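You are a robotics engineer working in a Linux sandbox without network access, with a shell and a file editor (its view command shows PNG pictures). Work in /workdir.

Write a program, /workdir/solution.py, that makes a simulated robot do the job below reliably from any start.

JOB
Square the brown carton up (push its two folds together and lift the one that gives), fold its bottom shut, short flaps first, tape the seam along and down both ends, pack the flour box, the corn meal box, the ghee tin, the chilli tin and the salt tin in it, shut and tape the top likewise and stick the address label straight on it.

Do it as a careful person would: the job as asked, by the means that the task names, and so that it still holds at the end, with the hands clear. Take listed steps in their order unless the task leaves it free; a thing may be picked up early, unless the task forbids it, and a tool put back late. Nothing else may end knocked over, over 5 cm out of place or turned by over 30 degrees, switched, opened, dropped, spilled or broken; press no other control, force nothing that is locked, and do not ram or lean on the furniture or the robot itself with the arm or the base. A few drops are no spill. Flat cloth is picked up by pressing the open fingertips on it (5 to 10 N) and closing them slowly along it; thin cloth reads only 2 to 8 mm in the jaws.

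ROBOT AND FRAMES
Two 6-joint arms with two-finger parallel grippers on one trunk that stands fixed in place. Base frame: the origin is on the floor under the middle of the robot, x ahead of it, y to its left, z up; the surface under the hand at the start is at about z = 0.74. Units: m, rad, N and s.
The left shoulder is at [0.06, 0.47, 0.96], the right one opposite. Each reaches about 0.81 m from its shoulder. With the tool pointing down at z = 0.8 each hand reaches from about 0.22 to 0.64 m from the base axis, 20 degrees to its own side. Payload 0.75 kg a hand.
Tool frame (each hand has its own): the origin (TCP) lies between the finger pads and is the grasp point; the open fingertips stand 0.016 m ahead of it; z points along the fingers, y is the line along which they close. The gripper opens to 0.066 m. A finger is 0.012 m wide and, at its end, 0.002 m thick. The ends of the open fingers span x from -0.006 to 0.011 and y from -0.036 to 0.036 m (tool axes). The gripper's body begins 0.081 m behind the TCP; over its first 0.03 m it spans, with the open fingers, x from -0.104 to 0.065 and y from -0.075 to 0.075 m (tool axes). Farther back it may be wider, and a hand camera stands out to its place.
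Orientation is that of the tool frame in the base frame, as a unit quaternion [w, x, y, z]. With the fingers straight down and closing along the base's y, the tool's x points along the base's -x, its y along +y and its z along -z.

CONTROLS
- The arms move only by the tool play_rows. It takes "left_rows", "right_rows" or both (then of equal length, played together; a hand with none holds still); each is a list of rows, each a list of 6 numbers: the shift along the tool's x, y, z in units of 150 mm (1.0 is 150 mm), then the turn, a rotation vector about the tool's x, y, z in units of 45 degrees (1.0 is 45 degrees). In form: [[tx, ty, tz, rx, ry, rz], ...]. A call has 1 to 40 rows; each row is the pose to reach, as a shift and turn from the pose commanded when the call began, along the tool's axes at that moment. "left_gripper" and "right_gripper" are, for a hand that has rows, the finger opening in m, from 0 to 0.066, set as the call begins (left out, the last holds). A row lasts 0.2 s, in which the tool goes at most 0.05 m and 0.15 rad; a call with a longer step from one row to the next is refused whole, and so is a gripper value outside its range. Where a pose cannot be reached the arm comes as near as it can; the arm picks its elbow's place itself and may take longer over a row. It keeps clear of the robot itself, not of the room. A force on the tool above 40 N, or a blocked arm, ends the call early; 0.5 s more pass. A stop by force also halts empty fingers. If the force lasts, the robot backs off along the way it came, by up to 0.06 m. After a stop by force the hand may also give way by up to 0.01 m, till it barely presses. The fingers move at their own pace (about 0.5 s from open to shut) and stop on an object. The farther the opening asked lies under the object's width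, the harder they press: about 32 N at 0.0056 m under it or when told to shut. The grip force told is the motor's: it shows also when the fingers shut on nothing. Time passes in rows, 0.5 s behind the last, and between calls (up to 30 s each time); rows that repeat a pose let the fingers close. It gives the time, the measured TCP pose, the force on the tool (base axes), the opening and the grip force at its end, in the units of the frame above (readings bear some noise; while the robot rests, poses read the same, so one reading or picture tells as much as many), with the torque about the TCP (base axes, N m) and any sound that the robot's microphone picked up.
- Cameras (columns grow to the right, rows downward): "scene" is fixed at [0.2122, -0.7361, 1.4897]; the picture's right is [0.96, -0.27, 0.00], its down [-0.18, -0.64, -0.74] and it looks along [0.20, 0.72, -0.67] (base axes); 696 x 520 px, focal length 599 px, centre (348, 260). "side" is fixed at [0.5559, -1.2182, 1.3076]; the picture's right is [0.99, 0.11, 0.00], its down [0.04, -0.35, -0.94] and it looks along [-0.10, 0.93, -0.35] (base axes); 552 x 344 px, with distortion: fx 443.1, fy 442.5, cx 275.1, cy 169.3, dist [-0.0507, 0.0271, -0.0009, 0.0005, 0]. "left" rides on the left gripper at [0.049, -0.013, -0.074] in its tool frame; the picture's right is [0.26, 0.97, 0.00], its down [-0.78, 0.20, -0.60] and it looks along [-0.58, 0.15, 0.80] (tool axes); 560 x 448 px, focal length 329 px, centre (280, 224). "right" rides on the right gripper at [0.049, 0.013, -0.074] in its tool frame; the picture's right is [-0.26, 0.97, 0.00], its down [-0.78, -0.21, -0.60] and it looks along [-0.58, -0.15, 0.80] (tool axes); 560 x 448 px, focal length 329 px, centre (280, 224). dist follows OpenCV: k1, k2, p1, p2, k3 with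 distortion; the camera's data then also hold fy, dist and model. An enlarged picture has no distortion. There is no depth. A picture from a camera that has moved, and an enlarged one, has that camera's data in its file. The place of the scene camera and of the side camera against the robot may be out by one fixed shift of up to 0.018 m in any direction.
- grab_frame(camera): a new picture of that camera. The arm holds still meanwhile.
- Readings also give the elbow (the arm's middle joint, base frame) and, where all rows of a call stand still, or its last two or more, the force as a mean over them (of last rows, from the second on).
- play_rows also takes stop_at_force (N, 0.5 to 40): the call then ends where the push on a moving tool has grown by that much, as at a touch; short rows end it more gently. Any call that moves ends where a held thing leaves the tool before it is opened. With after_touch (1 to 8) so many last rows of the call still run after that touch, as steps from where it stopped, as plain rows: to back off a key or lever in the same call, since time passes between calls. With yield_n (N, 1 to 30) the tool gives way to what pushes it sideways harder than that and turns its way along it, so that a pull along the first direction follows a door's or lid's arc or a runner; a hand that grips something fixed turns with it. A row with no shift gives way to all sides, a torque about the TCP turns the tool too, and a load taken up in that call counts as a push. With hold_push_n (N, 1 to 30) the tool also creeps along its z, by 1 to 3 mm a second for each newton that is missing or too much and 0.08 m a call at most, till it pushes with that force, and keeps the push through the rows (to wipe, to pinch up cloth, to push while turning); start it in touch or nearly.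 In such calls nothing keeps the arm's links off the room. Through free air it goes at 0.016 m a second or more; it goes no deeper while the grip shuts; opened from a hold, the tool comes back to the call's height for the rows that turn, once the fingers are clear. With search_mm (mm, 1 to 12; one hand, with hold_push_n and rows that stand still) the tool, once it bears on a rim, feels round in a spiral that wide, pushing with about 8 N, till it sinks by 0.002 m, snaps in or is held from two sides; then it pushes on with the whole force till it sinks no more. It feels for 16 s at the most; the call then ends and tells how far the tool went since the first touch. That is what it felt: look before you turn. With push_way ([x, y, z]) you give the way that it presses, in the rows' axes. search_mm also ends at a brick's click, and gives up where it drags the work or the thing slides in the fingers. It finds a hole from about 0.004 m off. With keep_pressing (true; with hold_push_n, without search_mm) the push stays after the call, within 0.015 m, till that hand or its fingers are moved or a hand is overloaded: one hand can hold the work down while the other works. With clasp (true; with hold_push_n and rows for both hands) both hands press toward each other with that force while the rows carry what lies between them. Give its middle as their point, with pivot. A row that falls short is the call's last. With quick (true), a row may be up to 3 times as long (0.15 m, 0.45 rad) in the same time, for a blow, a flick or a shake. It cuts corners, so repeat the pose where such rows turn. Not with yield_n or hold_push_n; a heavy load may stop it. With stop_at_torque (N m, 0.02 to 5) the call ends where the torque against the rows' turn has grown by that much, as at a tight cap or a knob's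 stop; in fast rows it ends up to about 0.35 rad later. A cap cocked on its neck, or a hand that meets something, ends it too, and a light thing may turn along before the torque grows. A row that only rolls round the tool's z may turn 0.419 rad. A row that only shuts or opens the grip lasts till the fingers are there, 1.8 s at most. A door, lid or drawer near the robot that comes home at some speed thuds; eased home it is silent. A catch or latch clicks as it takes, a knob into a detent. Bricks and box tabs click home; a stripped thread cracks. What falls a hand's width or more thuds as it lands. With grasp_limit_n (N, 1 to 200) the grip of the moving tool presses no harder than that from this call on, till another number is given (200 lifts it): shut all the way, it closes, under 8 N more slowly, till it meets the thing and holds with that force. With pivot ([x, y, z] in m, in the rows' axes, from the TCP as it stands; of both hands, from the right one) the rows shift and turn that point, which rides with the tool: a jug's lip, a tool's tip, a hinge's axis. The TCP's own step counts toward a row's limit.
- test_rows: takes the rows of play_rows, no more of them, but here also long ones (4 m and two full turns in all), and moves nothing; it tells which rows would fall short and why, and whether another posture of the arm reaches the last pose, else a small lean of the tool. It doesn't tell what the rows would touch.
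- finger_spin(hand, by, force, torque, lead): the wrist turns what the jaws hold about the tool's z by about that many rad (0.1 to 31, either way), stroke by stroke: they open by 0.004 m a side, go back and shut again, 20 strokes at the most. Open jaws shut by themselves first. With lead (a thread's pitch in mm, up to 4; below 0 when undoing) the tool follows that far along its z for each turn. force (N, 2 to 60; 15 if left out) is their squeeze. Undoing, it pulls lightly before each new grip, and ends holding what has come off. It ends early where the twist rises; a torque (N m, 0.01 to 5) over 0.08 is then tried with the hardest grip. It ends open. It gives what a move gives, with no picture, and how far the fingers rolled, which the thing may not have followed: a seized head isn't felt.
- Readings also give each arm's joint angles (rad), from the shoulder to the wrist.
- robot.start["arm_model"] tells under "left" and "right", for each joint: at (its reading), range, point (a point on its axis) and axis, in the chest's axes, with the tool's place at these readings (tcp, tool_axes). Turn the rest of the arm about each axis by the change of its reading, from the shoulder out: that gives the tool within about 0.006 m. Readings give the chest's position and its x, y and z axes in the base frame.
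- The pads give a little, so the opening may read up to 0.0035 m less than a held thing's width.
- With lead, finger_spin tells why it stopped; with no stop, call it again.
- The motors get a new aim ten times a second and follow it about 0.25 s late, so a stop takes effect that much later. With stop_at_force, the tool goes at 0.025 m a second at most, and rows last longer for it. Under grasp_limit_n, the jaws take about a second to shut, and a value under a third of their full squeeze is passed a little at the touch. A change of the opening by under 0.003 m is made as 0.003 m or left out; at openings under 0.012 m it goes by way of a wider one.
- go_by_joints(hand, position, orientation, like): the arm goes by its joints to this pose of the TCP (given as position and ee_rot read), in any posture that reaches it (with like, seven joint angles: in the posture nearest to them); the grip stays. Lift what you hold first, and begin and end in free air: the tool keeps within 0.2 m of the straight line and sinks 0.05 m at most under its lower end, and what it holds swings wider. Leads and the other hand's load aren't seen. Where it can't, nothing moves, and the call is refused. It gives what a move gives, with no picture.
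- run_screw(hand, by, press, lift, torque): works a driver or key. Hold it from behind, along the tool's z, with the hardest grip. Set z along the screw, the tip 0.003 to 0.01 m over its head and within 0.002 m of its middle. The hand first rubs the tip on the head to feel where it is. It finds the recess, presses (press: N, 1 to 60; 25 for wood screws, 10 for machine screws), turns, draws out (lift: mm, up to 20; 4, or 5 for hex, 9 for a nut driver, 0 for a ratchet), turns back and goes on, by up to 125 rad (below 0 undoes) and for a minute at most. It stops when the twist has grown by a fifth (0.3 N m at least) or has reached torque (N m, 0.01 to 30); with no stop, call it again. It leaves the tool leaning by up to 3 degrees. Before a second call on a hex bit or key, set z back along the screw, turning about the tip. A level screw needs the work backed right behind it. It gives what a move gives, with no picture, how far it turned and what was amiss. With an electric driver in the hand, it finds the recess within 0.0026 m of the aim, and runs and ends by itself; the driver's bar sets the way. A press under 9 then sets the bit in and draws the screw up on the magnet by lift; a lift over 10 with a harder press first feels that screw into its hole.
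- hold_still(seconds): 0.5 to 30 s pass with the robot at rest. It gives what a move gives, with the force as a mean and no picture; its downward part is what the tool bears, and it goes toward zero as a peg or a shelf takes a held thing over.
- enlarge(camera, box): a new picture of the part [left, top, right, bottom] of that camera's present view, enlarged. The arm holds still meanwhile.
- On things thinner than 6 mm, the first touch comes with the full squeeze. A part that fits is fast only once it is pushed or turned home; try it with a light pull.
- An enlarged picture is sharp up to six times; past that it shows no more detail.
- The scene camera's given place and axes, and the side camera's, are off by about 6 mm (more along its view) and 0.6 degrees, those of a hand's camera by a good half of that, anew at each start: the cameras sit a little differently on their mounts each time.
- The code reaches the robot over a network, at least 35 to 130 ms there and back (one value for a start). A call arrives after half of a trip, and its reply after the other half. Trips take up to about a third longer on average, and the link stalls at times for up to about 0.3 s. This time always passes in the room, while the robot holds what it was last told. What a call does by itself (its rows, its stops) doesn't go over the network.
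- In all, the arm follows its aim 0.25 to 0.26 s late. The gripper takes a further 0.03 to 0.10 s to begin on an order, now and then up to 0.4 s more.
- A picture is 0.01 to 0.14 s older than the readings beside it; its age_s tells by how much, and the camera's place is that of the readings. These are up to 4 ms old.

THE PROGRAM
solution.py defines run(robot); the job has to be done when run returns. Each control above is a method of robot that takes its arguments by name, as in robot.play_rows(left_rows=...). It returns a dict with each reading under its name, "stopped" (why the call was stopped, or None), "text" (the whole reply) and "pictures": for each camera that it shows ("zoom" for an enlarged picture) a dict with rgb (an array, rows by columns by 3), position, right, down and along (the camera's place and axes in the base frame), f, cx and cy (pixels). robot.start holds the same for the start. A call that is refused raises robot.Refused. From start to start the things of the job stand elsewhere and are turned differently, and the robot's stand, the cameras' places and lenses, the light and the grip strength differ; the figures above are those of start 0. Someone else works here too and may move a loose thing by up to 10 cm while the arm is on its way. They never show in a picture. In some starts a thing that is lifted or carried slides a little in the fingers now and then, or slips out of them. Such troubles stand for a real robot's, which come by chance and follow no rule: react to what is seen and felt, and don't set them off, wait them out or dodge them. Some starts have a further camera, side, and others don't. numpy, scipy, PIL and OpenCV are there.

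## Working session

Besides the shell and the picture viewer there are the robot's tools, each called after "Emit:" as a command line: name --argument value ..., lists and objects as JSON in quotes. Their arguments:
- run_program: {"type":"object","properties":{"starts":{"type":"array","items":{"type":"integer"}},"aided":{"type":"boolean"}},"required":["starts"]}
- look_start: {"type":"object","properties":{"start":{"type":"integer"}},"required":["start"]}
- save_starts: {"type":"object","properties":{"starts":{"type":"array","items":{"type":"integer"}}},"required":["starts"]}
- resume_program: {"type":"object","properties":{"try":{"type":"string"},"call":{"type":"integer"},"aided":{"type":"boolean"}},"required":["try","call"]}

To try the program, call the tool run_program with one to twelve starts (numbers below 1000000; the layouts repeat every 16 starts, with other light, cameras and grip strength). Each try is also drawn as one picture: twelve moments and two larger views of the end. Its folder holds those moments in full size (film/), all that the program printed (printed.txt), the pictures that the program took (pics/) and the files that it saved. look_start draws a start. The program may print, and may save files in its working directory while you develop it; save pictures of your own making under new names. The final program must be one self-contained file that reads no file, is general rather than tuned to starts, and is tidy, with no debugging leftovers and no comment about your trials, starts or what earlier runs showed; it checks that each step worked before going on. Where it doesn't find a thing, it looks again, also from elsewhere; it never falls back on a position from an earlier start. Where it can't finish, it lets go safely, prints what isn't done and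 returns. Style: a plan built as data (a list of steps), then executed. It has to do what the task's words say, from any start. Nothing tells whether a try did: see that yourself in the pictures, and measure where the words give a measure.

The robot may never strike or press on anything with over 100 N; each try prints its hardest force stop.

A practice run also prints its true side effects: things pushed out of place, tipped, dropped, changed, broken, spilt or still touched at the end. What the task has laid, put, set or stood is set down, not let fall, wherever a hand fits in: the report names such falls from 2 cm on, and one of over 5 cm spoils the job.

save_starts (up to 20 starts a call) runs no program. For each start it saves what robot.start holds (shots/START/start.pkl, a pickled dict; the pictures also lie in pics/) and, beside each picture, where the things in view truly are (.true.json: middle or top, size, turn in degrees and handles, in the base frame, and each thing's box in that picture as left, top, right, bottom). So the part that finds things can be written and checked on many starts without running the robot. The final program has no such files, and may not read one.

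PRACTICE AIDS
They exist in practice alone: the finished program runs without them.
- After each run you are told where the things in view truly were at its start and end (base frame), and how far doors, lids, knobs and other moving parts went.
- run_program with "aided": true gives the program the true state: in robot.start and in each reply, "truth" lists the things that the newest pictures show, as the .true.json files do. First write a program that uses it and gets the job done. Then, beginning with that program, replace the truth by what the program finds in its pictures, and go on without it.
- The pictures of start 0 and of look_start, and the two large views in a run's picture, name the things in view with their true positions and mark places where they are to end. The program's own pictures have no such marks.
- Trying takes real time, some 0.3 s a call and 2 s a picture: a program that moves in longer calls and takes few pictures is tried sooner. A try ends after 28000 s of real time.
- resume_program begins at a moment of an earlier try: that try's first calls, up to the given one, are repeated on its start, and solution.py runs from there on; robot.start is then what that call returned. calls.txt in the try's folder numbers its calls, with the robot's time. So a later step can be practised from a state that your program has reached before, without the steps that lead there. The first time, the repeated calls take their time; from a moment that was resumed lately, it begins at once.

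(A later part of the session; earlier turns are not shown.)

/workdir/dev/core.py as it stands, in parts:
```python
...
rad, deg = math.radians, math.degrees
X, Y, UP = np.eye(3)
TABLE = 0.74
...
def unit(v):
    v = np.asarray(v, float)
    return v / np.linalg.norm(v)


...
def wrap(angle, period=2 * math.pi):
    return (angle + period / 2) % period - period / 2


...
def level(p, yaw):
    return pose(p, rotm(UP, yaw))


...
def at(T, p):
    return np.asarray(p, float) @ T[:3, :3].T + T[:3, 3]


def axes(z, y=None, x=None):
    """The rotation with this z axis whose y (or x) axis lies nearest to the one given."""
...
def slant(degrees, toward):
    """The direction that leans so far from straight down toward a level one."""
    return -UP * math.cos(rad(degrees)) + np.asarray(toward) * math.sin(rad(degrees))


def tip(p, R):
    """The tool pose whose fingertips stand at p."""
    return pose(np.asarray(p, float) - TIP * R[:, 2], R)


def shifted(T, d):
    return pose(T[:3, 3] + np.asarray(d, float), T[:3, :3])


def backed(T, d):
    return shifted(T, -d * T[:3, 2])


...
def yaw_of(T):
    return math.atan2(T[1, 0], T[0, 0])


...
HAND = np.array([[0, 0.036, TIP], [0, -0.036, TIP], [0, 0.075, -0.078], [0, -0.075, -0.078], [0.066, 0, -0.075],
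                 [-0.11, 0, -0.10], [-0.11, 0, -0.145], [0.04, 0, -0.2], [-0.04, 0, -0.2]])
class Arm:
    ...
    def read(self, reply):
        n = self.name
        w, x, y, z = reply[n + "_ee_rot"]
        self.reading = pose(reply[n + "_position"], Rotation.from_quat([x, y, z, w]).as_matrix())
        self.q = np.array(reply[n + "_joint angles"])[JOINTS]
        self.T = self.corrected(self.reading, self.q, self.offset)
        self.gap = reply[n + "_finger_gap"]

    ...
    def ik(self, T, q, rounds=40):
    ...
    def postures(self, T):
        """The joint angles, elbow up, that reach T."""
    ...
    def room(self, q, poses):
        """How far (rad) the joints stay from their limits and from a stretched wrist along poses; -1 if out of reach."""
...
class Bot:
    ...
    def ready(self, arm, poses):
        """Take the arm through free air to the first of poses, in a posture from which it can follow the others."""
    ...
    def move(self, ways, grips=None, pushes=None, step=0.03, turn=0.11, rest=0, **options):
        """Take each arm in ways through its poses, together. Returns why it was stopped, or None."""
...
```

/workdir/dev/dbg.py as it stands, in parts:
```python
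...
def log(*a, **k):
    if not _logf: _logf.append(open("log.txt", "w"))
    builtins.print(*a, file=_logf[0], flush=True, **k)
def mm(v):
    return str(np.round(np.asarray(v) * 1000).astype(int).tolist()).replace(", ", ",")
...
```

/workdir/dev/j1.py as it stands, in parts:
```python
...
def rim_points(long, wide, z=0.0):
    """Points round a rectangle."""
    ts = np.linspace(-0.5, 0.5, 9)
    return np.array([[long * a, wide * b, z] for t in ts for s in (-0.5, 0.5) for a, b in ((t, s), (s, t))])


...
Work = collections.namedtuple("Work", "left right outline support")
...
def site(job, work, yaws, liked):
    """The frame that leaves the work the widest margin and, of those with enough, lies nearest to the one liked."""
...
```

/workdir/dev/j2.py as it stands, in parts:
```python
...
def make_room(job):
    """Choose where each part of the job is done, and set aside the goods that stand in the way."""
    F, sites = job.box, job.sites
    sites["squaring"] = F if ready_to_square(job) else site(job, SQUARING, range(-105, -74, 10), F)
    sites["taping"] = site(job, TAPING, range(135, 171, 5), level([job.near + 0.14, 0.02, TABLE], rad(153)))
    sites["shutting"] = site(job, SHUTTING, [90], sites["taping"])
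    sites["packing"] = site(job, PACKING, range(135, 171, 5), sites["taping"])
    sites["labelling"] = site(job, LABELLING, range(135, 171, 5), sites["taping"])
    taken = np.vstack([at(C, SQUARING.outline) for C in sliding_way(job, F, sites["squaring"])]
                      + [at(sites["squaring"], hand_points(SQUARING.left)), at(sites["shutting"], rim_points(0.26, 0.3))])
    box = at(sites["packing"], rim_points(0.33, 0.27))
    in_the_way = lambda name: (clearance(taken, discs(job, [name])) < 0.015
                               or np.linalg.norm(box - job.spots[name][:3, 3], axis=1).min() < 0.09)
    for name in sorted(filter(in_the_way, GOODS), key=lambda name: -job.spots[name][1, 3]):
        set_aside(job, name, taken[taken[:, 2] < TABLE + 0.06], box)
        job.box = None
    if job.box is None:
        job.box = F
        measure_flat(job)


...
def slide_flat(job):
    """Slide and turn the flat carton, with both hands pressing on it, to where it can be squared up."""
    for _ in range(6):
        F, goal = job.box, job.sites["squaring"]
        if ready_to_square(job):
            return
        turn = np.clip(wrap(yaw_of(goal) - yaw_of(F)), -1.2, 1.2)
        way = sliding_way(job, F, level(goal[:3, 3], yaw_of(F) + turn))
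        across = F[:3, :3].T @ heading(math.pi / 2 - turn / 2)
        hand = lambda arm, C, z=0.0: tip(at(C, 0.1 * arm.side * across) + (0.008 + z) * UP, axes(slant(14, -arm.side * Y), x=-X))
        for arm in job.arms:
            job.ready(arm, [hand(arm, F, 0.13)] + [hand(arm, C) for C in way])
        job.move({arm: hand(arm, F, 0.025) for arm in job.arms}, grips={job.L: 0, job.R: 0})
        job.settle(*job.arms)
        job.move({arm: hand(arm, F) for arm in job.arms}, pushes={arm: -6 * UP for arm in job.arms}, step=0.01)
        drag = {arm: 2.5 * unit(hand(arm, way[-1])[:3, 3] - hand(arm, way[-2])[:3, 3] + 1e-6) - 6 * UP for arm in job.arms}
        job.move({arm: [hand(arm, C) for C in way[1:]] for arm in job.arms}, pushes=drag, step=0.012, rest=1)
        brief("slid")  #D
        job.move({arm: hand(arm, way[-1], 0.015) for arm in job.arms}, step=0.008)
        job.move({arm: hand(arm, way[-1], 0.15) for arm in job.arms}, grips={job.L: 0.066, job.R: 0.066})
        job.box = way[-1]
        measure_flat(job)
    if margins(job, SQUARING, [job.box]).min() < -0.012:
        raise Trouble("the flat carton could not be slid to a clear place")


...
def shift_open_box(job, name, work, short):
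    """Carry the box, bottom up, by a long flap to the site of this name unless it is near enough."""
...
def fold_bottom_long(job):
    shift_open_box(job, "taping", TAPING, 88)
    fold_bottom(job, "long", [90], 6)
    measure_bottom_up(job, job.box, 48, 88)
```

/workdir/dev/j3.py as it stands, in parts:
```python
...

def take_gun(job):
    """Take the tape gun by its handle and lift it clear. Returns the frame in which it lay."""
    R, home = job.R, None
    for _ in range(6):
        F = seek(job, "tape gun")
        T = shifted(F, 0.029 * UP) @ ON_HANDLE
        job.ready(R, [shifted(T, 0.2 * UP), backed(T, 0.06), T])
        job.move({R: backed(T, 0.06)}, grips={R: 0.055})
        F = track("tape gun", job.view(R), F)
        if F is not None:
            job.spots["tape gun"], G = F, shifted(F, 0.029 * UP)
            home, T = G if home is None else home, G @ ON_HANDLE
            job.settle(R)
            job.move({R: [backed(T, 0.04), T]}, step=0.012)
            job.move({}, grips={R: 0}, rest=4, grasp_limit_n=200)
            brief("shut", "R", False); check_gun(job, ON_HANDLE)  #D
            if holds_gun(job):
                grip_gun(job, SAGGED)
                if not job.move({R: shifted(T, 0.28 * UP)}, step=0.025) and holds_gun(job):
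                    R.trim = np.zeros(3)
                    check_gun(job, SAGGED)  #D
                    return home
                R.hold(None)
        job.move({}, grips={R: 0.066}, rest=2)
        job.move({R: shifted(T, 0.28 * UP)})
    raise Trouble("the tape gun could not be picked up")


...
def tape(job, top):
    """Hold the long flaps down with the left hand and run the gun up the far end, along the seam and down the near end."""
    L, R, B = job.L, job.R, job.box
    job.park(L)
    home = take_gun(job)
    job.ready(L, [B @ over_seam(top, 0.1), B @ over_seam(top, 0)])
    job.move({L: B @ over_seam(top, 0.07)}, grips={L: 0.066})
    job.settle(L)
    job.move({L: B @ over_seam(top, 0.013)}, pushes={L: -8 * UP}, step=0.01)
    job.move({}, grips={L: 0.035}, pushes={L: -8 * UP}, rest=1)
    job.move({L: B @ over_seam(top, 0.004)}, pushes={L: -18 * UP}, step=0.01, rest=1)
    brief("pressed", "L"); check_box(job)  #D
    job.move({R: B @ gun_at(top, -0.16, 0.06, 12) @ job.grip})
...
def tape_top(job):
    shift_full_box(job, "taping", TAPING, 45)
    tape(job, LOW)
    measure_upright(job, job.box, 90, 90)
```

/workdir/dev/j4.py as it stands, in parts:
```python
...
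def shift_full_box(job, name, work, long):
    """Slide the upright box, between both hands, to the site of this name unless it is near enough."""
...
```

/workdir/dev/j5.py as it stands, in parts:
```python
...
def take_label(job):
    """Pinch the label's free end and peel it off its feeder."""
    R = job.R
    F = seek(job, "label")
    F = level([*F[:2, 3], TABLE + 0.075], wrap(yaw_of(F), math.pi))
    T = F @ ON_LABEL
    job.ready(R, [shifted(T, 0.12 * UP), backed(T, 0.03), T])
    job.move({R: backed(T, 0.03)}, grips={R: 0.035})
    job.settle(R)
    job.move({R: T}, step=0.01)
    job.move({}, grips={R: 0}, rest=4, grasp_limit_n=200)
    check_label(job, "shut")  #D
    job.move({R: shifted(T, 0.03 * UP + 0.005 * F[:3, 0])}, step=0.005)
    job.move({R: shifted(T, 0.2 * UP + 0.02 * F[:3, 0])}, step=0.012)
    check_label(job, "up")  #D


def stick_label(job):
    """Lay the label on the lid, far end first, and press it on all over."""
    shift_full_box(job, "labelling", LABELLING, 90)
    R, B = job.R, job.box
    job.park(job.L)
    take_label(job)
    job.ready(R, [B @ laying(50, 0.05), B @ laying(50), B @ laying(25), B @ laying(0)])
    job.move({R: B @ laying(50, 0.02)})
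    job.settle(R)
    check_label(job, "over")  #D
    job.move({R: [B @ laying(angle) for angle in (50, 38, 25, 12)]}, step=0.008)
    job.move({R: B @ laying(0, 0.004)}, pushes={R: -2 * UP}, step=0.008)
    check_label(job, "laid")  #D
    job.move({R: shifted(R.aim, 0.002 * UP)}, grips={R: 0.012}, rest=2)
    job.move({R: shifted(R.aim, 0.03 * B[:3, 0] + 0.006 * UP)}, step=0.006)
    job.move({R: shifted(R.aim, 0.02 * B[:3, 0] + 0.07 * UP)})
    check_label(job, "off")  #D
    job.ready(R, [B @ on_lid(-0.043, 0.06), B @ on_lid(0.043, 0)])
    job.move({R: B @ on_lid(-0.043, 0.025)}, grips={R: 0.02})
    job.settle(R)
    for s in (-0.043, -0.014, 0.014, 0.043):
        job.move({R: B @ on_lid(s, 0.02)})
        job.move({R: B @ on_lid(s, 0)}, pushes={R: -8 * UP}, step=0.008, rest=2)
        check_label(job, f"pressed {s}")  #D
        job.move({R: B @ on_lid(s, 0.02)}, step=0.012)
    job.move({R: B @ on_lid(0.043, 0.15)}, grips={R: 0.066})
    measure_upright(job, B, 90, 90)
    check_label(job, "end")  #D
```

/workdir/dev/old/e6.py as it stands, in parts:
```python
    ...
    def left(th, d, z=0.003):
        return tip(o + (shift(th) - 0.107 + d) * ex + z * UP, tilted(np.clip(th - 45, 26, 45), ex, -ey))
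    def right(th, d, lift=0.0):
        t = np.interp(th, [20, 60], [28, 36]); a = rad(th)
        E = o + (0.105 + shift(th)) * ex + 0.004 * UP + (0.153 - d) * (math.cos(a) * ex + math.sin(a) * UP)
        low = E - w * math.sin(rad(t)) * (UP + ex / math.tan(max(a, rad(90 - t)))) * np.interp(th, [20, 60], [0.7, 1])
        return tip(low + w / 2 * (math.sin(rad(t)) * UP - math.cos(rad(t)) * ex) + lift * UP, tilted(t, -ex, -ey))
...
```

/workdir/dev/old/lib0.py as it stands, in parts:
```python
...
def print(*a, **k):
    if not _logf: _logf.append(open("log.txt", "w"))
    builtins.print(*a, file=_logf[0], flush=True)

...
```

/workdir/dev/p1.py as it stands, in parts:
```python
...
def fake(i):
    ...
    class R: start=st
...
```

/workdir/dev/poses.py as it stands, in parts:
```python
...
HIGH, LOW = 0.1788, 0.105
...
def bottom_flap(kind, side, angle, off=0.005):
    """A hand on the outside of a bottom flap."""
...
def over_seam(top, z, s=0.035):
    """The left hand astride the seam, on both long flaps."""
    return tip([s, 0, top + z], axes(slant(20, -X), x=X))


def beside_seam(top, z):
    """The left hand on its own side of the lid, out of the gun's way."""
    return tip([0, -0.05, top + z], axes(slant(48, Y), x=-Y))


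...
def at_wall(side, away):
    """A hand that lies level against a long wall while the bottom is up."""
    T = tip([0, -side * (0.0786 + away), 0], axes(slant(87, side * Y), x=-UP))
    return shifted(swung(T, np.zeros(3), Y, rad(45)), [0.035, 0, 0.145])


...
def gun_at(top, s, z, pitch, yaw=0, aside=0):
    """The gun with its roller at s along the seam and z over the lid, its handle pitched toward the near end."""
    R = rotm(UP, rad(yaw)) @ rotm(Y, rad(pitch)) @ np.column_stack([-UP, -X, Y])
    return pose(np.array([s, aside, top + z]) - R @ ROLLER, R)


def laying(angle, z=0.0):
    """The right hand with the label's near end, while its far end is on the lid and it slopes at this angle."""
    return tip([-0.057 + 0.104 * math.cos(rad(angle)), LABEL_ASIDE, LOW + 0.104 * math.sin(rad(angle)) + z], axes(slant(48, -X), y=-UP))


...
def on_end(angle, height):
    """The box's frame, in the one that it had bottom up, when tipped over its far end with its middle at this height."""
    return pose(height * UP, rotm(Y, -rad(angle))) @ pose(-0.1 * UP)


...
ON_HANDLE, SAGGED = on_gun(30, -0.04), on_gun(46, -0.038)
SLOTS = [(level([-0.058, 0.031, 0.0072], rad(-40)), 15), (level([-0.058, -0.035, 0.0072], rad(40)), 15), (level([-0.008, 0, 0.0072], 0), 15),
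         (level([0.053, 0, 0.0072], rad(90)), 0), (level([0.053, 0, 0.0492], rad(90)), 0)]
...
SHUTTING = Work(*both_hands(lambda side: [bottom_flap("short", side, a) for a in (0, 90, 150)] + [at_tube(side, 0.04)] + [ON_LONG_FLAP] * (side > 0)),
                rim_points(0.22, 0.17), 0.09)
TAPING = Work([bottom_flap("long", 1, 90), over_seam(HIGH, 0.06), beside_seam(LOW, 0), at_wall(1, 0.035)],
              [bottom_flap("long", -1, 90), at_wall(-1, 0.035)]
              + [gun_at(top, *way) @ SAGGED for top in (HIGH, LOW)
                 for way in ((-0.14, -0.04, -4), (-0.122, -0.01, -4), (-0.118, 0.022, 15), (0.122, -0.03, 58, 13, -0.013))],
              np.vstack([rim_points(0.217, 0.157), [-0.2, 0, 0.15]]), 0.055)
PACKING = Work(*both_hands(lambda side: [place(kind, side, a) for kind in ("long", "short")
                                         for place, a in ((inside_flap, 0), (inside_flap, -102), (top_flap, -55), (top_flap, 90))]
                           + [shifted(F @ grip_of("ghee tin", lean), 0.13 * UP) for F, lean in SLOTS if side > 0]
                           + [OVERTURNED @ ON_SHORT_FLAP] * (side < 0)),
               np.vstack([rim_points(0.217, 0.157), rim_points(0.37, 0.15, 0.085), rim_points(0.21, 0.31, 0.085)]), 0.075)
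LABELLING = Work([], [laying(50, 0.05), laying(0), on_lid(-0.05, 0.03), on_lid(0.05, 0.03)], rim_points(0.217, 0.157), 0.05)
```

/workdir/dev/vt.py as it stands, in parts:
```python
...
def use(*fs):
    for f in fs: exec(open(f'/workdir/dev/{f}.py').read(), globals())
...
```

```bash
cd /workdir/dev && python3 - <<'E'
s=open('poses.py').read()
a=s.index('TAPING = Work('); b=s.index('PACKING = Work(')
s=s[:a]+'''TAPING = {top: Work([over_seam(top, 0.06), beside_seam(top, 0)], [gun_at(top, *place) @ SAGGED for place in GUN_PLACES],
                    np.vstack([rim_points(0.217, 0.157), [-0.2, 0, top]]), 0.055) for top in (HIGH, LOW)}
TAPING[HIGH].left.extend([bottom_flap("long", 1, 90), at_wall(1, 0.035), on_end(90, 0.1086) @ at_wall(1, 0.02)])
TAPING[HIGH].right.extend([bottom_flap("long", -1, 90), at_wall(-1, 0.035), on_end(90, 0.1086) @ at_wall(-1, 0.04)])
'''+s[b:]
s=s.replace('SLOTS = [','GUN_PLACES = [(-0.14, -0.04, -4), (-0.122, -0.01, -4), (-0.118, 0.022, 15), (0.122, -0.03, 58, 13, -0.013)]\nSLOTS = [')
open('poses.py','w').write(s)
s=open('j2.py').read()
a=s.index('    sites["taping"] = site('); b=s.index('    taken = np.vstack([at(C')
s=s[:a]+'''    sites["bottom"] = site(job, TAPING[HIGH], range(155, 171, 5), level([job.near + 0.14, 0.02, TABLE], rad(155)))
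    sites["shutting"] = site(job, SHUTTING, [90], sites["bottom"])
    sites["packing"] = site(job, PACKING, range(135, 171, 5), sites["bottom"])
    sites["top"] = site(job, TAPING[LOW], range(135, 171, 5), sites["packing"])
    sites["label"] = site(job, LABELLING, range(135, 171, 5), sites["top"])
'''+s[b:]
s=s.replace('shift_open_box(job, "taping", TAPING, 88)','shift_open_box(job, "bottom", TAPING[HIGH], 88)')
s=s.replace('''        hand = lambda arm, C, z=0.0: tip(at(C, 0.1 * arm.side * across) + (0.008 + z) * UP, axes(slant(14, -arm.side * Y), x=-X))
''','''
        def hand(arm, C, z=0.0):
            p = at(C, np.clip(0.13 * arm.side * across - 0.03 * F[0, :3], [-0.14, -0.09, 0], [0.14, 0.09, 0])) + (0.008 + z) * UP
            out = (p - arm.shoulder) * [1, 1, 0]
            return tip(p, axes(slant(np.interp(np.linalg.norm(out), [0.55, 0.7], [12, 36]), unit(out)), x=-out))

''')
open('j2.py','w').write(s)
s=open('j3.py').read()
s=s.replace('shift_full_box(job, "taping", TAPING, 45)','shift_full_box(job, "top", TAPING[LOW], 45)')
s=s.replace('def take_gun(job):\n    """Take the tape gun by its handle and lift it clear. Returns the frame in which it lay."""','def take_gun(job, then):\n    """Take the tape gun by its handle, in a posture that suits the poses then, and lift it. Returns the frame in which it lay."""')
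s=s.replace('backed(T, 0.06), T])\n        job.move({R: backed(T, 0.06)}, grips','backed(T, 0.06), T, shifted(T, 0.28 * UP)] + then)\n        job.move({R: backed(T, 0.06)}, grips')
s=s.replace('home = take_gun(job)','home = take_gun(job, [B @ gun_at(top, *place) @ SAGGED for place in [(-0.16, 0.06, 12)] + GUN_PLACES])')
open('j3.py','w').write(s)
s=open('j5.py').read()
s=s.replace('"labelling"','"label"').replace('backed(T, 0.03), T])','backed(T, 0.03), T, shifted(T, 0.2 * UP + 0.02 * F[:3, 0])])')
open('j5.py','w').write(s)
E
./b; (python3 dry.py 0 1 2 3 4 5 6 7 > /tmp/d1.txt 2>&1; cat /tmp/d1.txt | cut -c1-200) ; python3 - <<'E'
exec(open('/workdir/dev/p1.py').read().split("if __name__")[0])
for i in (0,2,3,7,8,10,11,14):
    j=fake(i); print(i,end='')
    B=site(j,TAPING[HIGH],range(155,171,5),level([j.near+0.14,0.02,TABLE],rad(155))); P=site(j,PACKING,range(135,171,5),B); T=site(j,TAPING[LOW],range(135,171,5),P); site(j,LABELLING,range(135,171,5),T); print()
E
```

```text
EXC ['stick_label', 'take_label', 'ready'] the right arm cannot reach its work
start 0: 421 calls, 1051 s 2 == 14 stick the label on (call
start 1: 426 calls, 1049 s 0 == 15 take the hands away (cal
start 2: 452 calls, 1133 s 1 == 15 take the hands away (cal
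start 3: 452 calls, 1130 s 1 == 15 take the hands away (cal
start 4: 444 calls, 1098 s 1 == 15 take the hands away (cal
EXC ['stick_label', 'take_label', 'ready'] the right arm cannot reach its work
start 5: 410 calls, 1021 s 1 == 14 stick the label on (call
start 6: 466 calls, 1156 s 3 == 15 take the hands away (cal
start 7: 431 calls, 1085 s 0 == 15 take the hands away (cal
0   site [375,-20] 155 [35,13,50,84,29,40]   site [385,40] 145 [12,15,40,60,15,62]   site [385,30] 145 [64,13,60,91,63,83]   site [380,30] 160 [13,60,131,37,122]
2   site [330,40] 160 [104,-3,100,27,-2,2]   site [360,60] 135 [41,49,110,1,1,9]   site [350,60] 155 [146,20,120,14,43,15]   site [365,50] 165 [12,140,55,21,24]
3   site [365,0] 155 [52,11,90,44,19,14]   site [385,50] 140 [19,26,90,15,20,19]   site [385,50] 150 [93,18,110,32,63,55]   site [380,30] 160 [13,110,81,37,45]
7   site [360,0] 155 [57,14,140,42,14,28]   site [380,40] 140 [14,36,140,13,15,64]   site [380,30] 145 [69,13,160,39,63,98]   site [375,0] 150 [13,160,75,40,72]
8   site [345,-10] 160 [57,14,110,43,13,40]   site [375,40] 135 [17,54,120,17,16,20]   site [375,30] 145 [73,12,140,37,63,39]   site [370,0] 150 [14,140,72,35,53]
10   site [345,-10] 160 [57,14,110,19,13,40]   site [365,20] 135 [7,74,110,3,6,35]   site [365,20] 145 [76,21,130,23,56,84]   site [360,20] 155 [12,130,61,21,101]
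11   site [400,-40] 155 [4,3,10,124,54,25]   site [420,70] 135 [6,2,10,101,61,51]   site [420,30] 145 [34,16,30,121,63,39]   site [405,-10] 150 [13,20,167,70,49]
14   site [383,-30] 155 [24,11,10,124,37,13]   site [403,60] 135 [15,21,10,101,44,19]   site [393,50] 150 [85,12,20,122,63,39]   site [388,40] 165 [16,20,175,44,55]
```

```bash
cd /workdir/dev && cat > /tmp/a1.py <<'E'
exec(open('/workdir/dev/p1.py').read().split("if __name__")[0]); use('j2')
for i in range(16):
    j=fake(i); R=j.R; F=j.spots['label']; F=level([*F[:2, 3], TABLE + 0.075], wrap(yaw_of(F), math.pi)); out=''
    for lean in (45,52,60,68):
        T=F@tip([-0.047, 0, 0], axes(slant(lean, X), y=-UP))
        P=[backed(T,0.06),T,shifted(T,0.07*UP+0.01*F[:3,0])]
        Q=R.postures(P[0]); out+=f" | {lean} {max([R.room(q,P) for q in Q]+[-1]):.2f} q4={[round(float(R.ik(p,Q[0])[0][4]),2) for p in P] if Q else ''} low {at(T,HAND[2:])[:,2].min():.3f}"
    print(i,mm(F[:2,3]),round(deg(yaw_of(F))),out)
E
python3 /tmp/a1.py
```

```text
0 [528,-420] 2  | 45 -1.00 q4=[-0.22, -0.32, -0.09] low 0.828 | 52 0.26 q4=[-0.47, -0.55, -0.26] low 0.814 | 60 0.40 q4=[-0.81, -0.82, -0.52] low 0.797 | 68 0.36 q4=[-1.17, -1.09, -0.79] low 0.781
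1 [534,-435] -22  | 45 0.50 q4=[0.56, 0.51, 0.51] low 0.828 | 52 0.58 q4=[0.69, 0.65, 0.58] low 0.814 | 60 0.63 q4=[0.87, 0.84, 0.72] low 0.797 | 68 0.61 q4=[-1.08, -1.04, -0.9] low 0.781
2 [475,-310] 0  | 45 0.43 q4=[-0.5, -0.48, -0.43] low 0.828 | 52 0.52 q4=[-0.66, -0.65, -0.52] low 0.814 | 60 0.46 q4=[-0.89, -0.88, -0.69] low 0.797 | 68 0.44 q4=[-1.13, -1.1, -0.91] low 0.781
3 [431,-408] 29  | 45 0.36 q4=[-0.55, -0.55, -0.44] low 0.828 | 52 0.29 q4=[-0.73, -0.76, -0.56] low 0.814 | 60 0.25 q4=[-0.98, -1.01, -0.76] low 0.797 | 68 0.24 q4=[-1.23, -1.26, -1.0] low 0.781
4 [575,-360] 0  | 45 0.24 q4=[-0.28, -0.29, -0.24] low 0.828 | 52 0.30 q4=[-0.45, -0.47, -0.3] low 0.814 | 60 0.49 q4=[-0.71, -0.7, -0.49] low 0.797 | 68 0.59 q4=[-1.0, -0.93, -0.72] low 0.781
5 [575,-410] 0  | 45 -1.00 q4=[-0.2, -0.25, -0.13] low 0.828 | 52 0.23 q4=[-0.42, -0.46, -0.23] low 0.814 | 60 0.46 q4=[-0.71, -0.71, -0.46] low 0.797 | 68 0.53 q4=[-1.03, -0.96, -0.71] low 0.781
6 [644,-371] -6  | 45 0.28 q4=[-0.32, -0.28, -0.34] low 0.828 | 52 0.32 q4=[-0.41, -0.39, -0.32] low 0.814 | 60 0.44 q4=[-0.62, -0.58, -0.44] low 0.797 | 68 0.58 q4=[-0.86, -0.79, -0.63] low 0.781
7 [422,-469] 23  | 45 0.35 q4=[-0.64, -0.59, -0.52] low 0.828 | 52 0.30 q4=[-0.79, -0.79, -0.63] low 0.814 | 60 0.26 q4=[-1.0, -1.02, -0.82] low 0.797 | 68 0.27 q4=[-1.2, -1.24, -1.04] low 0.781
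8 [438,-370] 26  | 45 0.26 q4=[-0.38, -0.48, -0.26] low 0.828 | 52 0.25 q4=[-0.62, -0.72, -0.41] low 0.814 | 60 0.18 q4=[-0.97, -1.01, -0.66] low 0.797 | 68 0.16 q4=[-1.34, -1.31, -0.94] low 0.781
9 [620,-430] -22  | 45 0.46 q4=[0.52, 0.46, 0.51] low 0.828 | 52 0.53 q4=[0.6, 0.56, 0.53] low 0.814 | 60 0.63 q4=[0.76, 0.71, 0.63] low 0.797 | 68 0.59 q4=[-0.95, -0.89, -0.78] low 0.781
10 [539,-428] 10  | 45 -1.00 q4=[-0.21, -0.3, -0.1] low 0.828 | 52 0.26 q4=[-0.46, -0.53, -0.26] low 0.814 | 60 0.43 q4=[-0.79, -0.79, -0.51] low 0.797 | 68 0.39 q4=[-1.13, -1.06, -0.78] low 0.781
11 [637,-327] 5  | 45 0.17 q4=[-0.18, -0.17, -0.22] low 0.828 | 52 0.19 q4=[-0.32, -0.32, -0.19] low 0.814 | 60 0.36 q4=[-0.57, -0.54, -0.36] low 0.797 | 68 0.58 q4=[-0.84, -0.77, -0.58] low 0.781
12 [428,-421] -10  | 45 0.33 q4=[-0.53, -0.55, -0.41] low 0.828 | 52 0.25 q4=[-0.72, -0.76, -0.53] low 0.814 | 60 0.21 q4=[-0.99, -1.03, -0.74] low 0.797 | 68 0.20 q4=[-1.25, -1.29, -1.0] low 0.781
13 [602,-427] -23  | 45 0.49 q4=[0.55, 0.49, 0.53] low 0.828 | 52 0.56 q4=[0.64, 0.59, 0.56] low 0.814 | 60 0.67 q4=[0.8, 0.75, 0.67] low 0.797 | 68 0.60 q4=[-0.99, -0.93, -0.82] low 0.781
14 [625,-310] 0  | 45 0.29 q4=[-0.32, -0.29, -0.34] low 0.828 | 52 0.33 q4=[-0.42, -0.4, -0.33] low 0.814 | 60 0.45 q4=[-0.63, -0.59, -0.45] low 0.797 | 68 0.59 q4=[-0.87, -0.8, -0.64] low 0.781
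15 [491,-431] 3  | 45 0.08 q4=[-0.23, -0.38, -0.08] low 0.828 | 52 0.29 q4=[-0.51, -0.63, -0.29] low 0.814 | 60 0.26 q4=[-0.89, -0.92, -0.56] low 0.797 | 68 0.22 q4=[-1.31, -1.22, -0.86] low 0.781
```

```bash
cd /workdir/dev && python3 - <<'E'
s=open('j5.py').read()
s=s.replace('''    job.ready(R, [shifted(T, 0.12 * UP), backed(T, 0.03), T, shifted(T, 0.2 * UP + 0.02 * F[:3, 0])])
''','''    raised = F @ tip([-0.035, 0, 0.16], axes(slant(82, X), y=-UP))
    job.ready(R, [backed(T, 0.07), T, shifted(T, 0.04 * UP), raised])
''')
s=s.replace('job.move({R: shifted(T, 0.2 * UP + 0.02 * F[:3, 0])}, step=0.012)','job.move({R: raised}, step=0.012)')
s=s.replace('B @ laying(50, 0.05), B @','B @ laying(50, 0.08), B @')
open('j5.py','w').write(s)
E
./b; python3 dry.py 0 5 8 9 10 11 12 13 14 15 2>&1 | cut -c1-200
```

```text
start 0: 454 calls, 1125 s 2 == 15 take the hands away (cal
start 5: 443 calls, 1095 s 1 == 15 take the hands away (cal
start 8: 456 calls, 1149 s 1 == 15 take the hands away (cal
start 9: 444 calls, 1099 s 1 == 15 take the hands away (cal
start 10: 466 calls, 1160 s 2 == 15 take the hands away (cal
9 DRY: unreachable left 0.003 [0.495 0.145 1.015] [ 0.48  0.96  0.25  0.52  2.03 -1.67]
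EXC ['fold_top_short', 'come_behind', 'ready'] the right arm cannot reach its work
start 11: 271 calls, 720 s 0 == 11 fold the top's short fla
start 12: 454 calls, 1124 s 2 == 15 take the hands away (cal
EXC ['tape_bottom', 'tape', 'take_gun', 'ready'] the right arm cannot reach its work
start 13: 140 calls, 355 s 3 == 7 tape the bottom (call 138
start 14: 454 calls, 1141 s 1 == 15 take the hands away (cal
start 15: 453 calls, 1127 s 1 == 15 take the hands away (cal
```

Emit:
run_program --starts '[8]' --aided true

```text
start 8: the program crashed; ended at 0 s after 0 calls; force stops 0; side effects: none; picture: runs/089_start8/film.png
truly, at the start (base frame, m): brown carton middle [0.438, 0.176, 0.742], turned -90.0 degrees; flour box middle [0.456, 0.448, 0.761], turned -35.0 degrees; brown carton inside top [0.394, 0.176, 0.818], turned -90.0 degrees; corn meal box middle [0.575, 0.519, 0.761], turned 24.0 degrees; ghee tin middle [0.298, 0.356, 0.761], turned -72.0 degrees; chilli tin middle [0.446, 0.635, 0.758], turned -171.0 degrees; salt tin middle [0.28, 0.47, 0.758], turned 159.0 degrees; address label middle [0.438, -0.37, 0.815], turned -64.0 degrees; brown carton back bottom flap middle [0.35, 0.026, 0.751], turned to 0.0 degrees (shut 90.0, open 0.0); brown carton right bottom flap middle [0.354, -0.004, 0.744], turned to -0.0 degrees (shut 90.0, open 0.0); brown carton front bottom flap middle [0.349, 0.176, 0.742], turned to 0.0 degrees (shut 90.0, open 0.0); brown carton back wall middle [0.439, 0.026, 0.751], turned to 178.0 degrees (shut 90.0, open 0.0); brown carton left bottom flap middle [0.353, 0.206, 0.748], turned to 0.0 degrees (shut 90.0, open 0.0); brown carton right wall middle [0.439, -0.004, 0.744], turned to 2.0 degrees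 (shut 90.0, open 0.0); brown carton left wall middle [0.438, 0.206, 0.748], turned to 2.0 degrees (shut 90.0, open 0.0); brown carton back top flap middle [0.527, 0.026, 0.751], turned to 0.0 degrees (shut 90.0, open 0.0)
truly, at the end (base frame, m): brown carton middle [0.438, 0.176, 0.742], turned -90.0 degrees; flour box middle [0.456, 0.448, 0.761], turned -35.0 degrees; brown carton inside top [0.394, 0.176, 0.818], turned -90.0 degrees; corn meal box middle [0.575, 0.519, 0.761], turned 24.0 degrees; ghee tin middle [0.298, 0.356, 0.761], turned -72.0 degrees; chilli tin middle [0.446, 0.635, 0.758], turned -171.0 degrees; salt tin middle [0.28, 0.47, 0.758], turned 159.0 degrees; address label middle [0.438, -0.37, 0.815], turned -64.0 degrees; brown carton back bottom flap middle [0.35, 0.026, 0.751], turned to 0.0 degrees (shut 90.0, open 0.0); brown carton right bottom flap middle [0.354, -0.004, 0.744], turned to -0.0 degrees (shut 90.0, open 0.0); brown carton front bottom flap middle [0.349, 0.176, 0.742], turned to 0.0 degrees (shut 90.0, open 0.0); brown carton back wall middle [0.439, 0.026, 0.751], turned to 178.0 degrees (shut 90.0, open 0.0); brown carton left bottom flap middle [0.353, 0.206, 0.748], turned to 0.0 degrees (shut 90.0, open 0.0); brown carton right wall middle [0.439, -0.004, 0.744], turned to 2.0 degrees (shut 90.0, open 0.0); brown carton left wall middle [0.438, 0.206, 0.748], turned to 2.0 degrees (shut 90.0, open 0.0); brown carton back top flap middle [0.527, 0.026, 0.751], turned to 0.0 degrees (shut 90.0, open 0.0)
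truly, parts that move: brown carton back bottom flap turns from 90 (shut) to 0 (open) degrees: 0 at the start, 0 to 0 on the way, 0 at the end; brown carton right bottom flap turns from 90 (shut) to 0 (open) degrees: -0 at the start, -0 to -0 on the way, -0 at the end; brown carton front bottom flap turns from 90 (shut) to 0 (open) degrees: 0 at the start, 0 to 0 on the way, 0 at the end; brown carton back wall turns from 90 (shut) to 0 (open) degrees: 178 at the start, 178 to 178 on the way, 178 at the end; brown carton left bottom flap turns from 90 (shut) to 0 (open) degrees: 0 at the start, 0 to 0 on the way, 0 at the end; brown carton right wall turns from 90 (shut) to 0 (open) degrees: 2 at the start, 2 to 2 on the way, 2 at the end; brown carton left wall turns from 90 (shut) to 0 (open) degrees: 2 at the start, 2 to 2 on the way, 2 at the end; brown carton back top flap turns from 90 (shut) to 0 (open) degrees: 0 at the start, 0 to 0 on the way, 0 at the end
Traceback (most recent call last):
  File "solution.py", line 1883, in run
    if hasattr(robot, "dry"): robot.bot = job; dry_hook(job); first = FIRST
                                               ^^^^^^^^
NameError: name 'dry_hook' is not defined
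```

```bash
cd /workdir/dev && sed -i 's/if hasattr(robot, "dry"):/if "dry_hook" in globals():/' dbg.py && ./b
```

```text
(no output)
```

Emit:
run_program --starts '[8]' --aided true

```text
start 8: the program ran to its end; ended at 353 s after 148 calls; force stops 0; side effects: none; picture: runs/090_start8/film.png
truly, at the start (base frame, m): brown carton middle [0.438, 0.176, 0.742], turned -90.0 degrees; flour box middle [0.456, 0.448, 0.761], turned -35.0 degrees; brown carton inside top [0.394, 0.176, 0.818], turned -90.0 degrees; corn meal box middle [0.575, 0.519, 0.761], turned 24.0 degrees; ghee tin middle [0.298, 0.356, 0.761], turned -72.0 degrees; chilli tin middle [0.446, 0.635, 0.758], turned -171.0 degrees; salt tin middle [0.28, 0.47, 0.758], turned 159.0 degrees; address label middle [0.438, -0.37, 0.815], turned -64.0 degrees; brown carton back bottom flap middle [0.35, 0.026, 0.751], turned to 0.0 degrees (shut 90.0, open 0.0); brown carton right bottom flap middle [0.354, -0.004, 0.744], turned to -0.0 degrees (shut 90.0, open 0.0); brown carton front bottom flap middle [0.349, 0.176, 0.742], turned to 0.0 degrees (shut 90.0, open 0.0); brown carton back wall middle [0.439, 0.026, 0.751], turned to 178.0 degrees (shut 90.0, open 0.0); brown carton left bottom flap middle [0.353, 0.206, 0.748], turned to 0.0 degrees (shut 90.0, open 0.0); brown carton right wall middle [0.439, -0.004, 0.744], turned to 2.0 degrees (shut 90.0, open 0.0); brown carton left wall middle [0.438, 0.206, 0.748], turned to 2.0 degrees (shut 90.0, open 0.0); brown carton back top flap middle [0.527, 0.026, 0.751], turned to 0.0 degrees (shut 90.0, open 0.0)
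truly, at the end (base frame, m): brown carton middle [0.417, 0.154, 0.742], turned -105.0 degrees; flour box middle [0.456, 0.448, 0.761], turned -35.0 degrees; brown carton inside top [0.374, 0.165, 0.818], turned -105.0 degrees; corn meal box middle [0.575, 0.519, 0.761], turned 24.0 degrees; ghee tin middle [0.298, 0.356, 0.761], turned -72.0 degrees; chilli tin middle [0.446, 0.635, 0.758], turned -171.0 degrees; salt tin middle [0.28, 0.47, 0.758], turned 159.0 degrees; address label middle [0.438, -0.37, 0.815], turned -64.0 degrees; brown carton left bottom flap middle [0.342, 0.205, 0.748], turned to 0.4 degrees (shut 90.0, open 0.0); brown carton right wall middle [0.371, -0.02, 0.744], turned to 2.0 degrees (shut 90.0, open 0.0); brown carton right bottom flap middle [0.289, 0.001, 0.745], turned to 1.1 degrees (shut 90.0, open 0.0); brown carton back wall middle [0.379, 0.009, 0.751], turned to 178.0 degrees (shut 90.0, open 0.0); brown carton back bottom flap middle [0.293, 0.031, 0.752], turned to -1.1 degrees (shut 90.0, open 0.0); brown carton front bottom flap middle [0.331, 0.176, 0.742], turned to -0.0 degrees (shut 90.0, open 0.0); brown carton right top flap middle [0.454, -0.042, 0.745], turned to 0.2 degrees (shut 90.0, open 0.0); brown carton left wall middle [0.425, 0.183, 0.748], turned to 2.0 degrees (shut 90.0, open 0.0)
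truly, parts that move: brown carton back bottom flap turns from 90 (shut) to 0 (open) degrees: 0 at the start, -1.2 to 0.4 on the way, -1.1 at the end; brown carton right bottom flap turns from 90 (shut) to 0 (open) degrees: -0 at the start, -0 to 1.3 on the way, 1.1 at the end; brown carton front bottom flap turns from 90 (shut) to 0 (open) degrees: 0 at the start, -0.1 to 1.1 on the way, -0 at the end; brown carton back wall turns from 90 (shut) to 0 (open) degrees: 178 at the start, 177.9 to 178 on the way, 178 at the end; brown carton left bottom flap turns from 90 (shut) to 0 (open) degrees: 0 at the start, -0.6 to 0.4 on the way, 0.4 at the end; brown carton right wall turns from 90 (shut) to 0 (open) degrees: 2 at the start, 2 to 2.1 on the way, 2 at the end; brown carton left wall turns from 90 (shut) to 0 (open) degrees: 2 at the start, 2 to 2.1 on the way, 2 at the end; brown carton back top flap turns from 90 (shut) to 0 (open) degrees: 0 at the start, -2.4 to 0.4 on the way, -0.1 at the end
EXC ['square_up'] the carton would not square up
```

```bash
cd /workdir/dev; ./lg 200 400
```

```text
cut: /workdir/runs/002_start0/log.txt: No such file or directory
```

```bash
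cd /workdir/dev && cat lg mont.py | head -20; cat > lg <<'E'
#!/bin/bash
# lg [run prefix] [width]: a run's log
d=$(ls -d /workdir/runs/${1:-[0-9]}* | sort | tail -1); echo $d; cut -c1-${2:-190} $d/log.txt
E
./lg | head -70
```

```text
#!/bin/bash
d=$(ls -d /workdir/runs/* | tail -${2:-1} | head -1); cut -c1-${1:-220} $d/log.txt
#!/usr/bin/env python3
"""mont.py RUN [-c cols] [-s scale] ids...  -> /tmp/m.png ; ids are picture numbers or ranges a-b, or f (film)"""
import sys, glob, cv2, numpy as np, os
a = sys.argv[1:]
run = a.pop(0)
runs = sorted(glob.glob('/workdir/runs/*'))
d = runs[-1] if run == 'l' else runs[int(run)] if run.startswith('-') else glob.glob(f'/workdir/runs/{int(run):03d}_*')[0]
cols, s, out = 2, 1.0, '/tmp/m.png'
while a and a[0] in ('-c', '-s', '-o'):
    k, v = a.pop(0), a.pop(0)
    if k == '-c': cols = int(v)
    elif k == '-s': s = float(v)
    else: out = v
fs = []
for x in a or ['1-999']:
    if x == 'f': fs += sorted(glob.glob(d + '/film/*.png')); continue
    if not x[0].isdigit(): fs += sorted(glob.glob(d + '/' + x)); continue
    lo, hi = (x.split('-') + [x])[:2] if '-' in x else (x, x)
/workdir/runs/090_start8
== 0 find the carton (call 0, 0 s, view 0)
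   calibrated [ 0.437  0.106 -1.566] 0.98 2628 [6,1,2,-51,18,36,-1,-3,-1,1,2,1] [7,3,-9,9,-2,64,-6,-3,1,1,-1,-1]
   flat off by [-1,5] 0.3
   edge -0.2229999999999998 540.9949436187744 21.990042252466083
== 1 find the other things (call 40, 84 s, view 16)
   edge 0.7310000000000002 27.0 2.005813902243972
   spot flour box [451,454] off [-5,6] 0.4
   spot corn meal box [569,525] off [-6,6] -0.8
   spot ghee tin [295,360] off [-3,4] 
   spot chilli tin [440,641] off [-6,6] 
   spot salt tin [273,472] off [-7,2] 
   spot tape gun [510,-179] off [4,4] 0.8
   spot label [441,-366] off [3,4] 0.1
== 2 make room (call 54, 113 s, view 22)
   site [408,110] -105 [148,24,100,13,61,16]
   site [358,0] 155 [59,16,80,54,12,40]
   site [353,0] 90 [47,95,40,155,93,45]
   site [378,40] 140 [15,38,80,25,13,19]
   site [378,30] 145 [70,13,100,51,63,39]
   site [373,0] 150 [13,100,87,38,50]
== 3 square the carton up (call 54, 113 s, view 22)
    slid L lag=[-7,-3,-3] g=0.0 R lag=[-6,0,-7] g=0.0 Bb=0 C[437,179,742] y-103 t0 Fb=0 L=2 Lb=0 Rb=0 Rt=-0
   measure [414,111] [-104.] 0.96 373 views 22
   flat off by [-1,5] -0.0
    touch L lag=[1,4,-1] g=40.0 R lag=[-1,-1,-2] g=40.0 Bt=0 C[434,177,743] y-104 t1 L=2 Lb=0 Lt=0 Rb=0 Rt=-0
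    f9 z=21 span=363 L lag=[2,5,-1] g=40.0 R lag=[-1,0,3] g=40.0 C[433,177,748] y-104 t3 Fb=0 L=2 Lb=0 Lt=0 Rb=0 Rt=-0
    to25 span=360 L lag=[1,-2,0] g=40.0 R lag=[-2,5,4] g=40.0 C[436,184,758] y-104 t8 Fb=0 L=2 Lb=0 Lt=0 Rb=0 Rt=-0
    to45 span=352 L lag=[-8,-20,1] g=40.0 R lag=[-5,8,4] g=40.0 C[439,181,772] y-104 t14 Fb=0 L=2 Lb=0 Lt=0 Rb=0 Rt=-0
      STOPPED stopped in row 9 (left hand): the arm was blocked (hand on something outside); the commanded pose is now the m 164.2
    to92 span=341 L lag=[0,0,0] g=39.7 R lag=[0,0,0] g=40.0 C[442,146,781] y-103 t20 Fb=0 L=2 Lb=0 Lt=0 Rb=0 Rt=-0
   measure [423,81] [-103.5   88.3] 0.95 400 views 24
    tube Bb=0 C[441,150,742] y-104 t0 Fb=0 Lb=0 Rb=0 Rt=0
    slid L lag=[-6,-4,-6] g=0.0 R lag=[-8,3,-5] g=0.0 Bt=-0 C[436,178,743] y-104 t1 Fb=-0 L=2 Lb=0 Rb=0 Rt=0
   measure [414,112] [-106.] 0.97 374 views 26
   flat off by [-1,5] -0.0
    touch L lag=[-1,5,0] g=39.4 R lag=[-2,0,-2] g=39.7 C[436,177,743] y-106 t0 Ft=0 L=2 Lb=0 Lt=0 Rb=0 Rt=0
    f9 z=20 span=363 L lag=[1,5,0] g=39.7 R lag=[-1,-1,4] g=39.4 C[435,178,747] y-106 t3 Ft=0 L=2 Lb=0 Lt=0 Rb=0 Rt=0
    to25 span=360 L lag=[0,-1,1] g=39.7 R lag=[-1,6,5] g=39.7 C[437,184,757] y-106 t8 Ft=0 L=2 Lb=0 Lt=0 Rb=0 Rt=0
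    to45 span=352 L lag=[-8,-22,2] g=39.7 R lag=[-5,6,2] g=39.7 C[440,184,772] y-105 t14 Ft=0 L=2 Lb=0 Lt=0 Rb=0 Rt=0
      STOPPED stopped in row 9 (left hand): the arm was blocked (hand on something outside); the commanded pose is now the m 230.5
    to92 span=343 L lag=[0,0,0] g=39.1 R lag=[0,0,0] g=39.7 C[441,153,780] y-105 t20 Ft=0 L=2 Lb=0 Lt=0 Rb=0 Rt=0
   measure [418,83] [-105.2   88.5] 0.97 398 views 28
    tube Bb=0 Bt=0 C[439,152,742] y-105 t0 Fb=-0 Lb=0 Rb=-0 Rt=-0
    touch L lag=[1,5,0] g=39.4 R lag=[-1,0,-2] g=39.4 C[438,149,742] y-105 t0 Ft=0 L=2 Lb=0 Lt=0 Rb=-0 Rt=-0
    f9 z=22 span=364 L lag=[0,5,0] g=39.4 R lag=[0,-1,2] g=39.4 C[439,149,748] y-106 t3 Ft=0 L=2 Lb=0 Lt=0 Rb=-0 Rt=-0
    to25 span=360 L lag=[-2,-1,1] g=39.4 R lag=[-1,5,3] g=39.4 C[442,156,758] y-105 t9 Ft=0 L=2 Lb=0 Lt=0 Rb=-0 Rt=-0
    to45 span=352 L lag=[-9,-20,4] g=39.4 R lag=[-3,8,2] g=39.7 C[443,154,771] y-105 t14 Ft=0 L=2 Lb=0 Lt=0 Rb=-0 Rt=-0
      STOPPED stopped in row 9 (left hand): the arm was blocked (hand on something outside); the commanded pose is now the m 272.2
    to92 span=343 L lag=[0,0,0] g=39.4 R lag=[0,0,0] g=39.7 C[445,122,780] y-105 t20 Ft=0 L=2 Lb=0 Lt=0 Rb=-0 Rt=-0
   measure [425,59] [-105.7   76.7] 0.67 227 views 30
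    tube Bb=0 Bt=-2 C[444,126,755] y-106 t6 Fb=1 Lb=-1 Rb=0 Rt=1
    slid L lag=[-6,0,-5] g=0.0 R lag=[-10,3,-5] g=0.0 Bt=-0 C[433,177,743] y-104 t1 Fb=0 L=2 Lb=0 Rb=1 Rt=0
   measure [411,113] [-105.3] 0.96 375 views 32
   flat off by [-1,5] -0.3
    touch L lag=[-6,-11,0] g=40.0 R lag=[0,-3,-1] g=39.4 Bt=-0 C[432,182,742] y-106 t0 L=2 Lb=0 Lt=-1 Rb=1 Rt=0
    f9 z=29 span=340 L lag=[4,16,0] g=39.7 R lag=[5,-13,-5] g=39.7 Bb=-1 C[425,168,742] y-105 t0 L=2 Lb=0 Lt=-1 Rb=1 Rt=0
    to25 span=311 L lag=[12,29,1] g=39.7 R lag=[6,-14,-6] g=39.7 Bb=-1 C[417,154,742] y-105 t0 L=2 Lb=0 Lt=-1 Rb=1 Rt=0
   measure [397,85] [-104.5   88.4] 0.92 374 views 34
    tube Bb=-1 C[417,154,742] y-105 t0 Fb=-0 L=2 Lb=0 Rb=1 Rt=0
Traceback (most recent call last):
  File "solution.py", line 1900, in run
    action(job, *args)
    ~~~~~~^^^^^^^^^^^^
  File "solution.py", line 1335, in square_up
    raise Trouble("the carton would not square up")
<run_path>.Trouble: the carton would not square up
```

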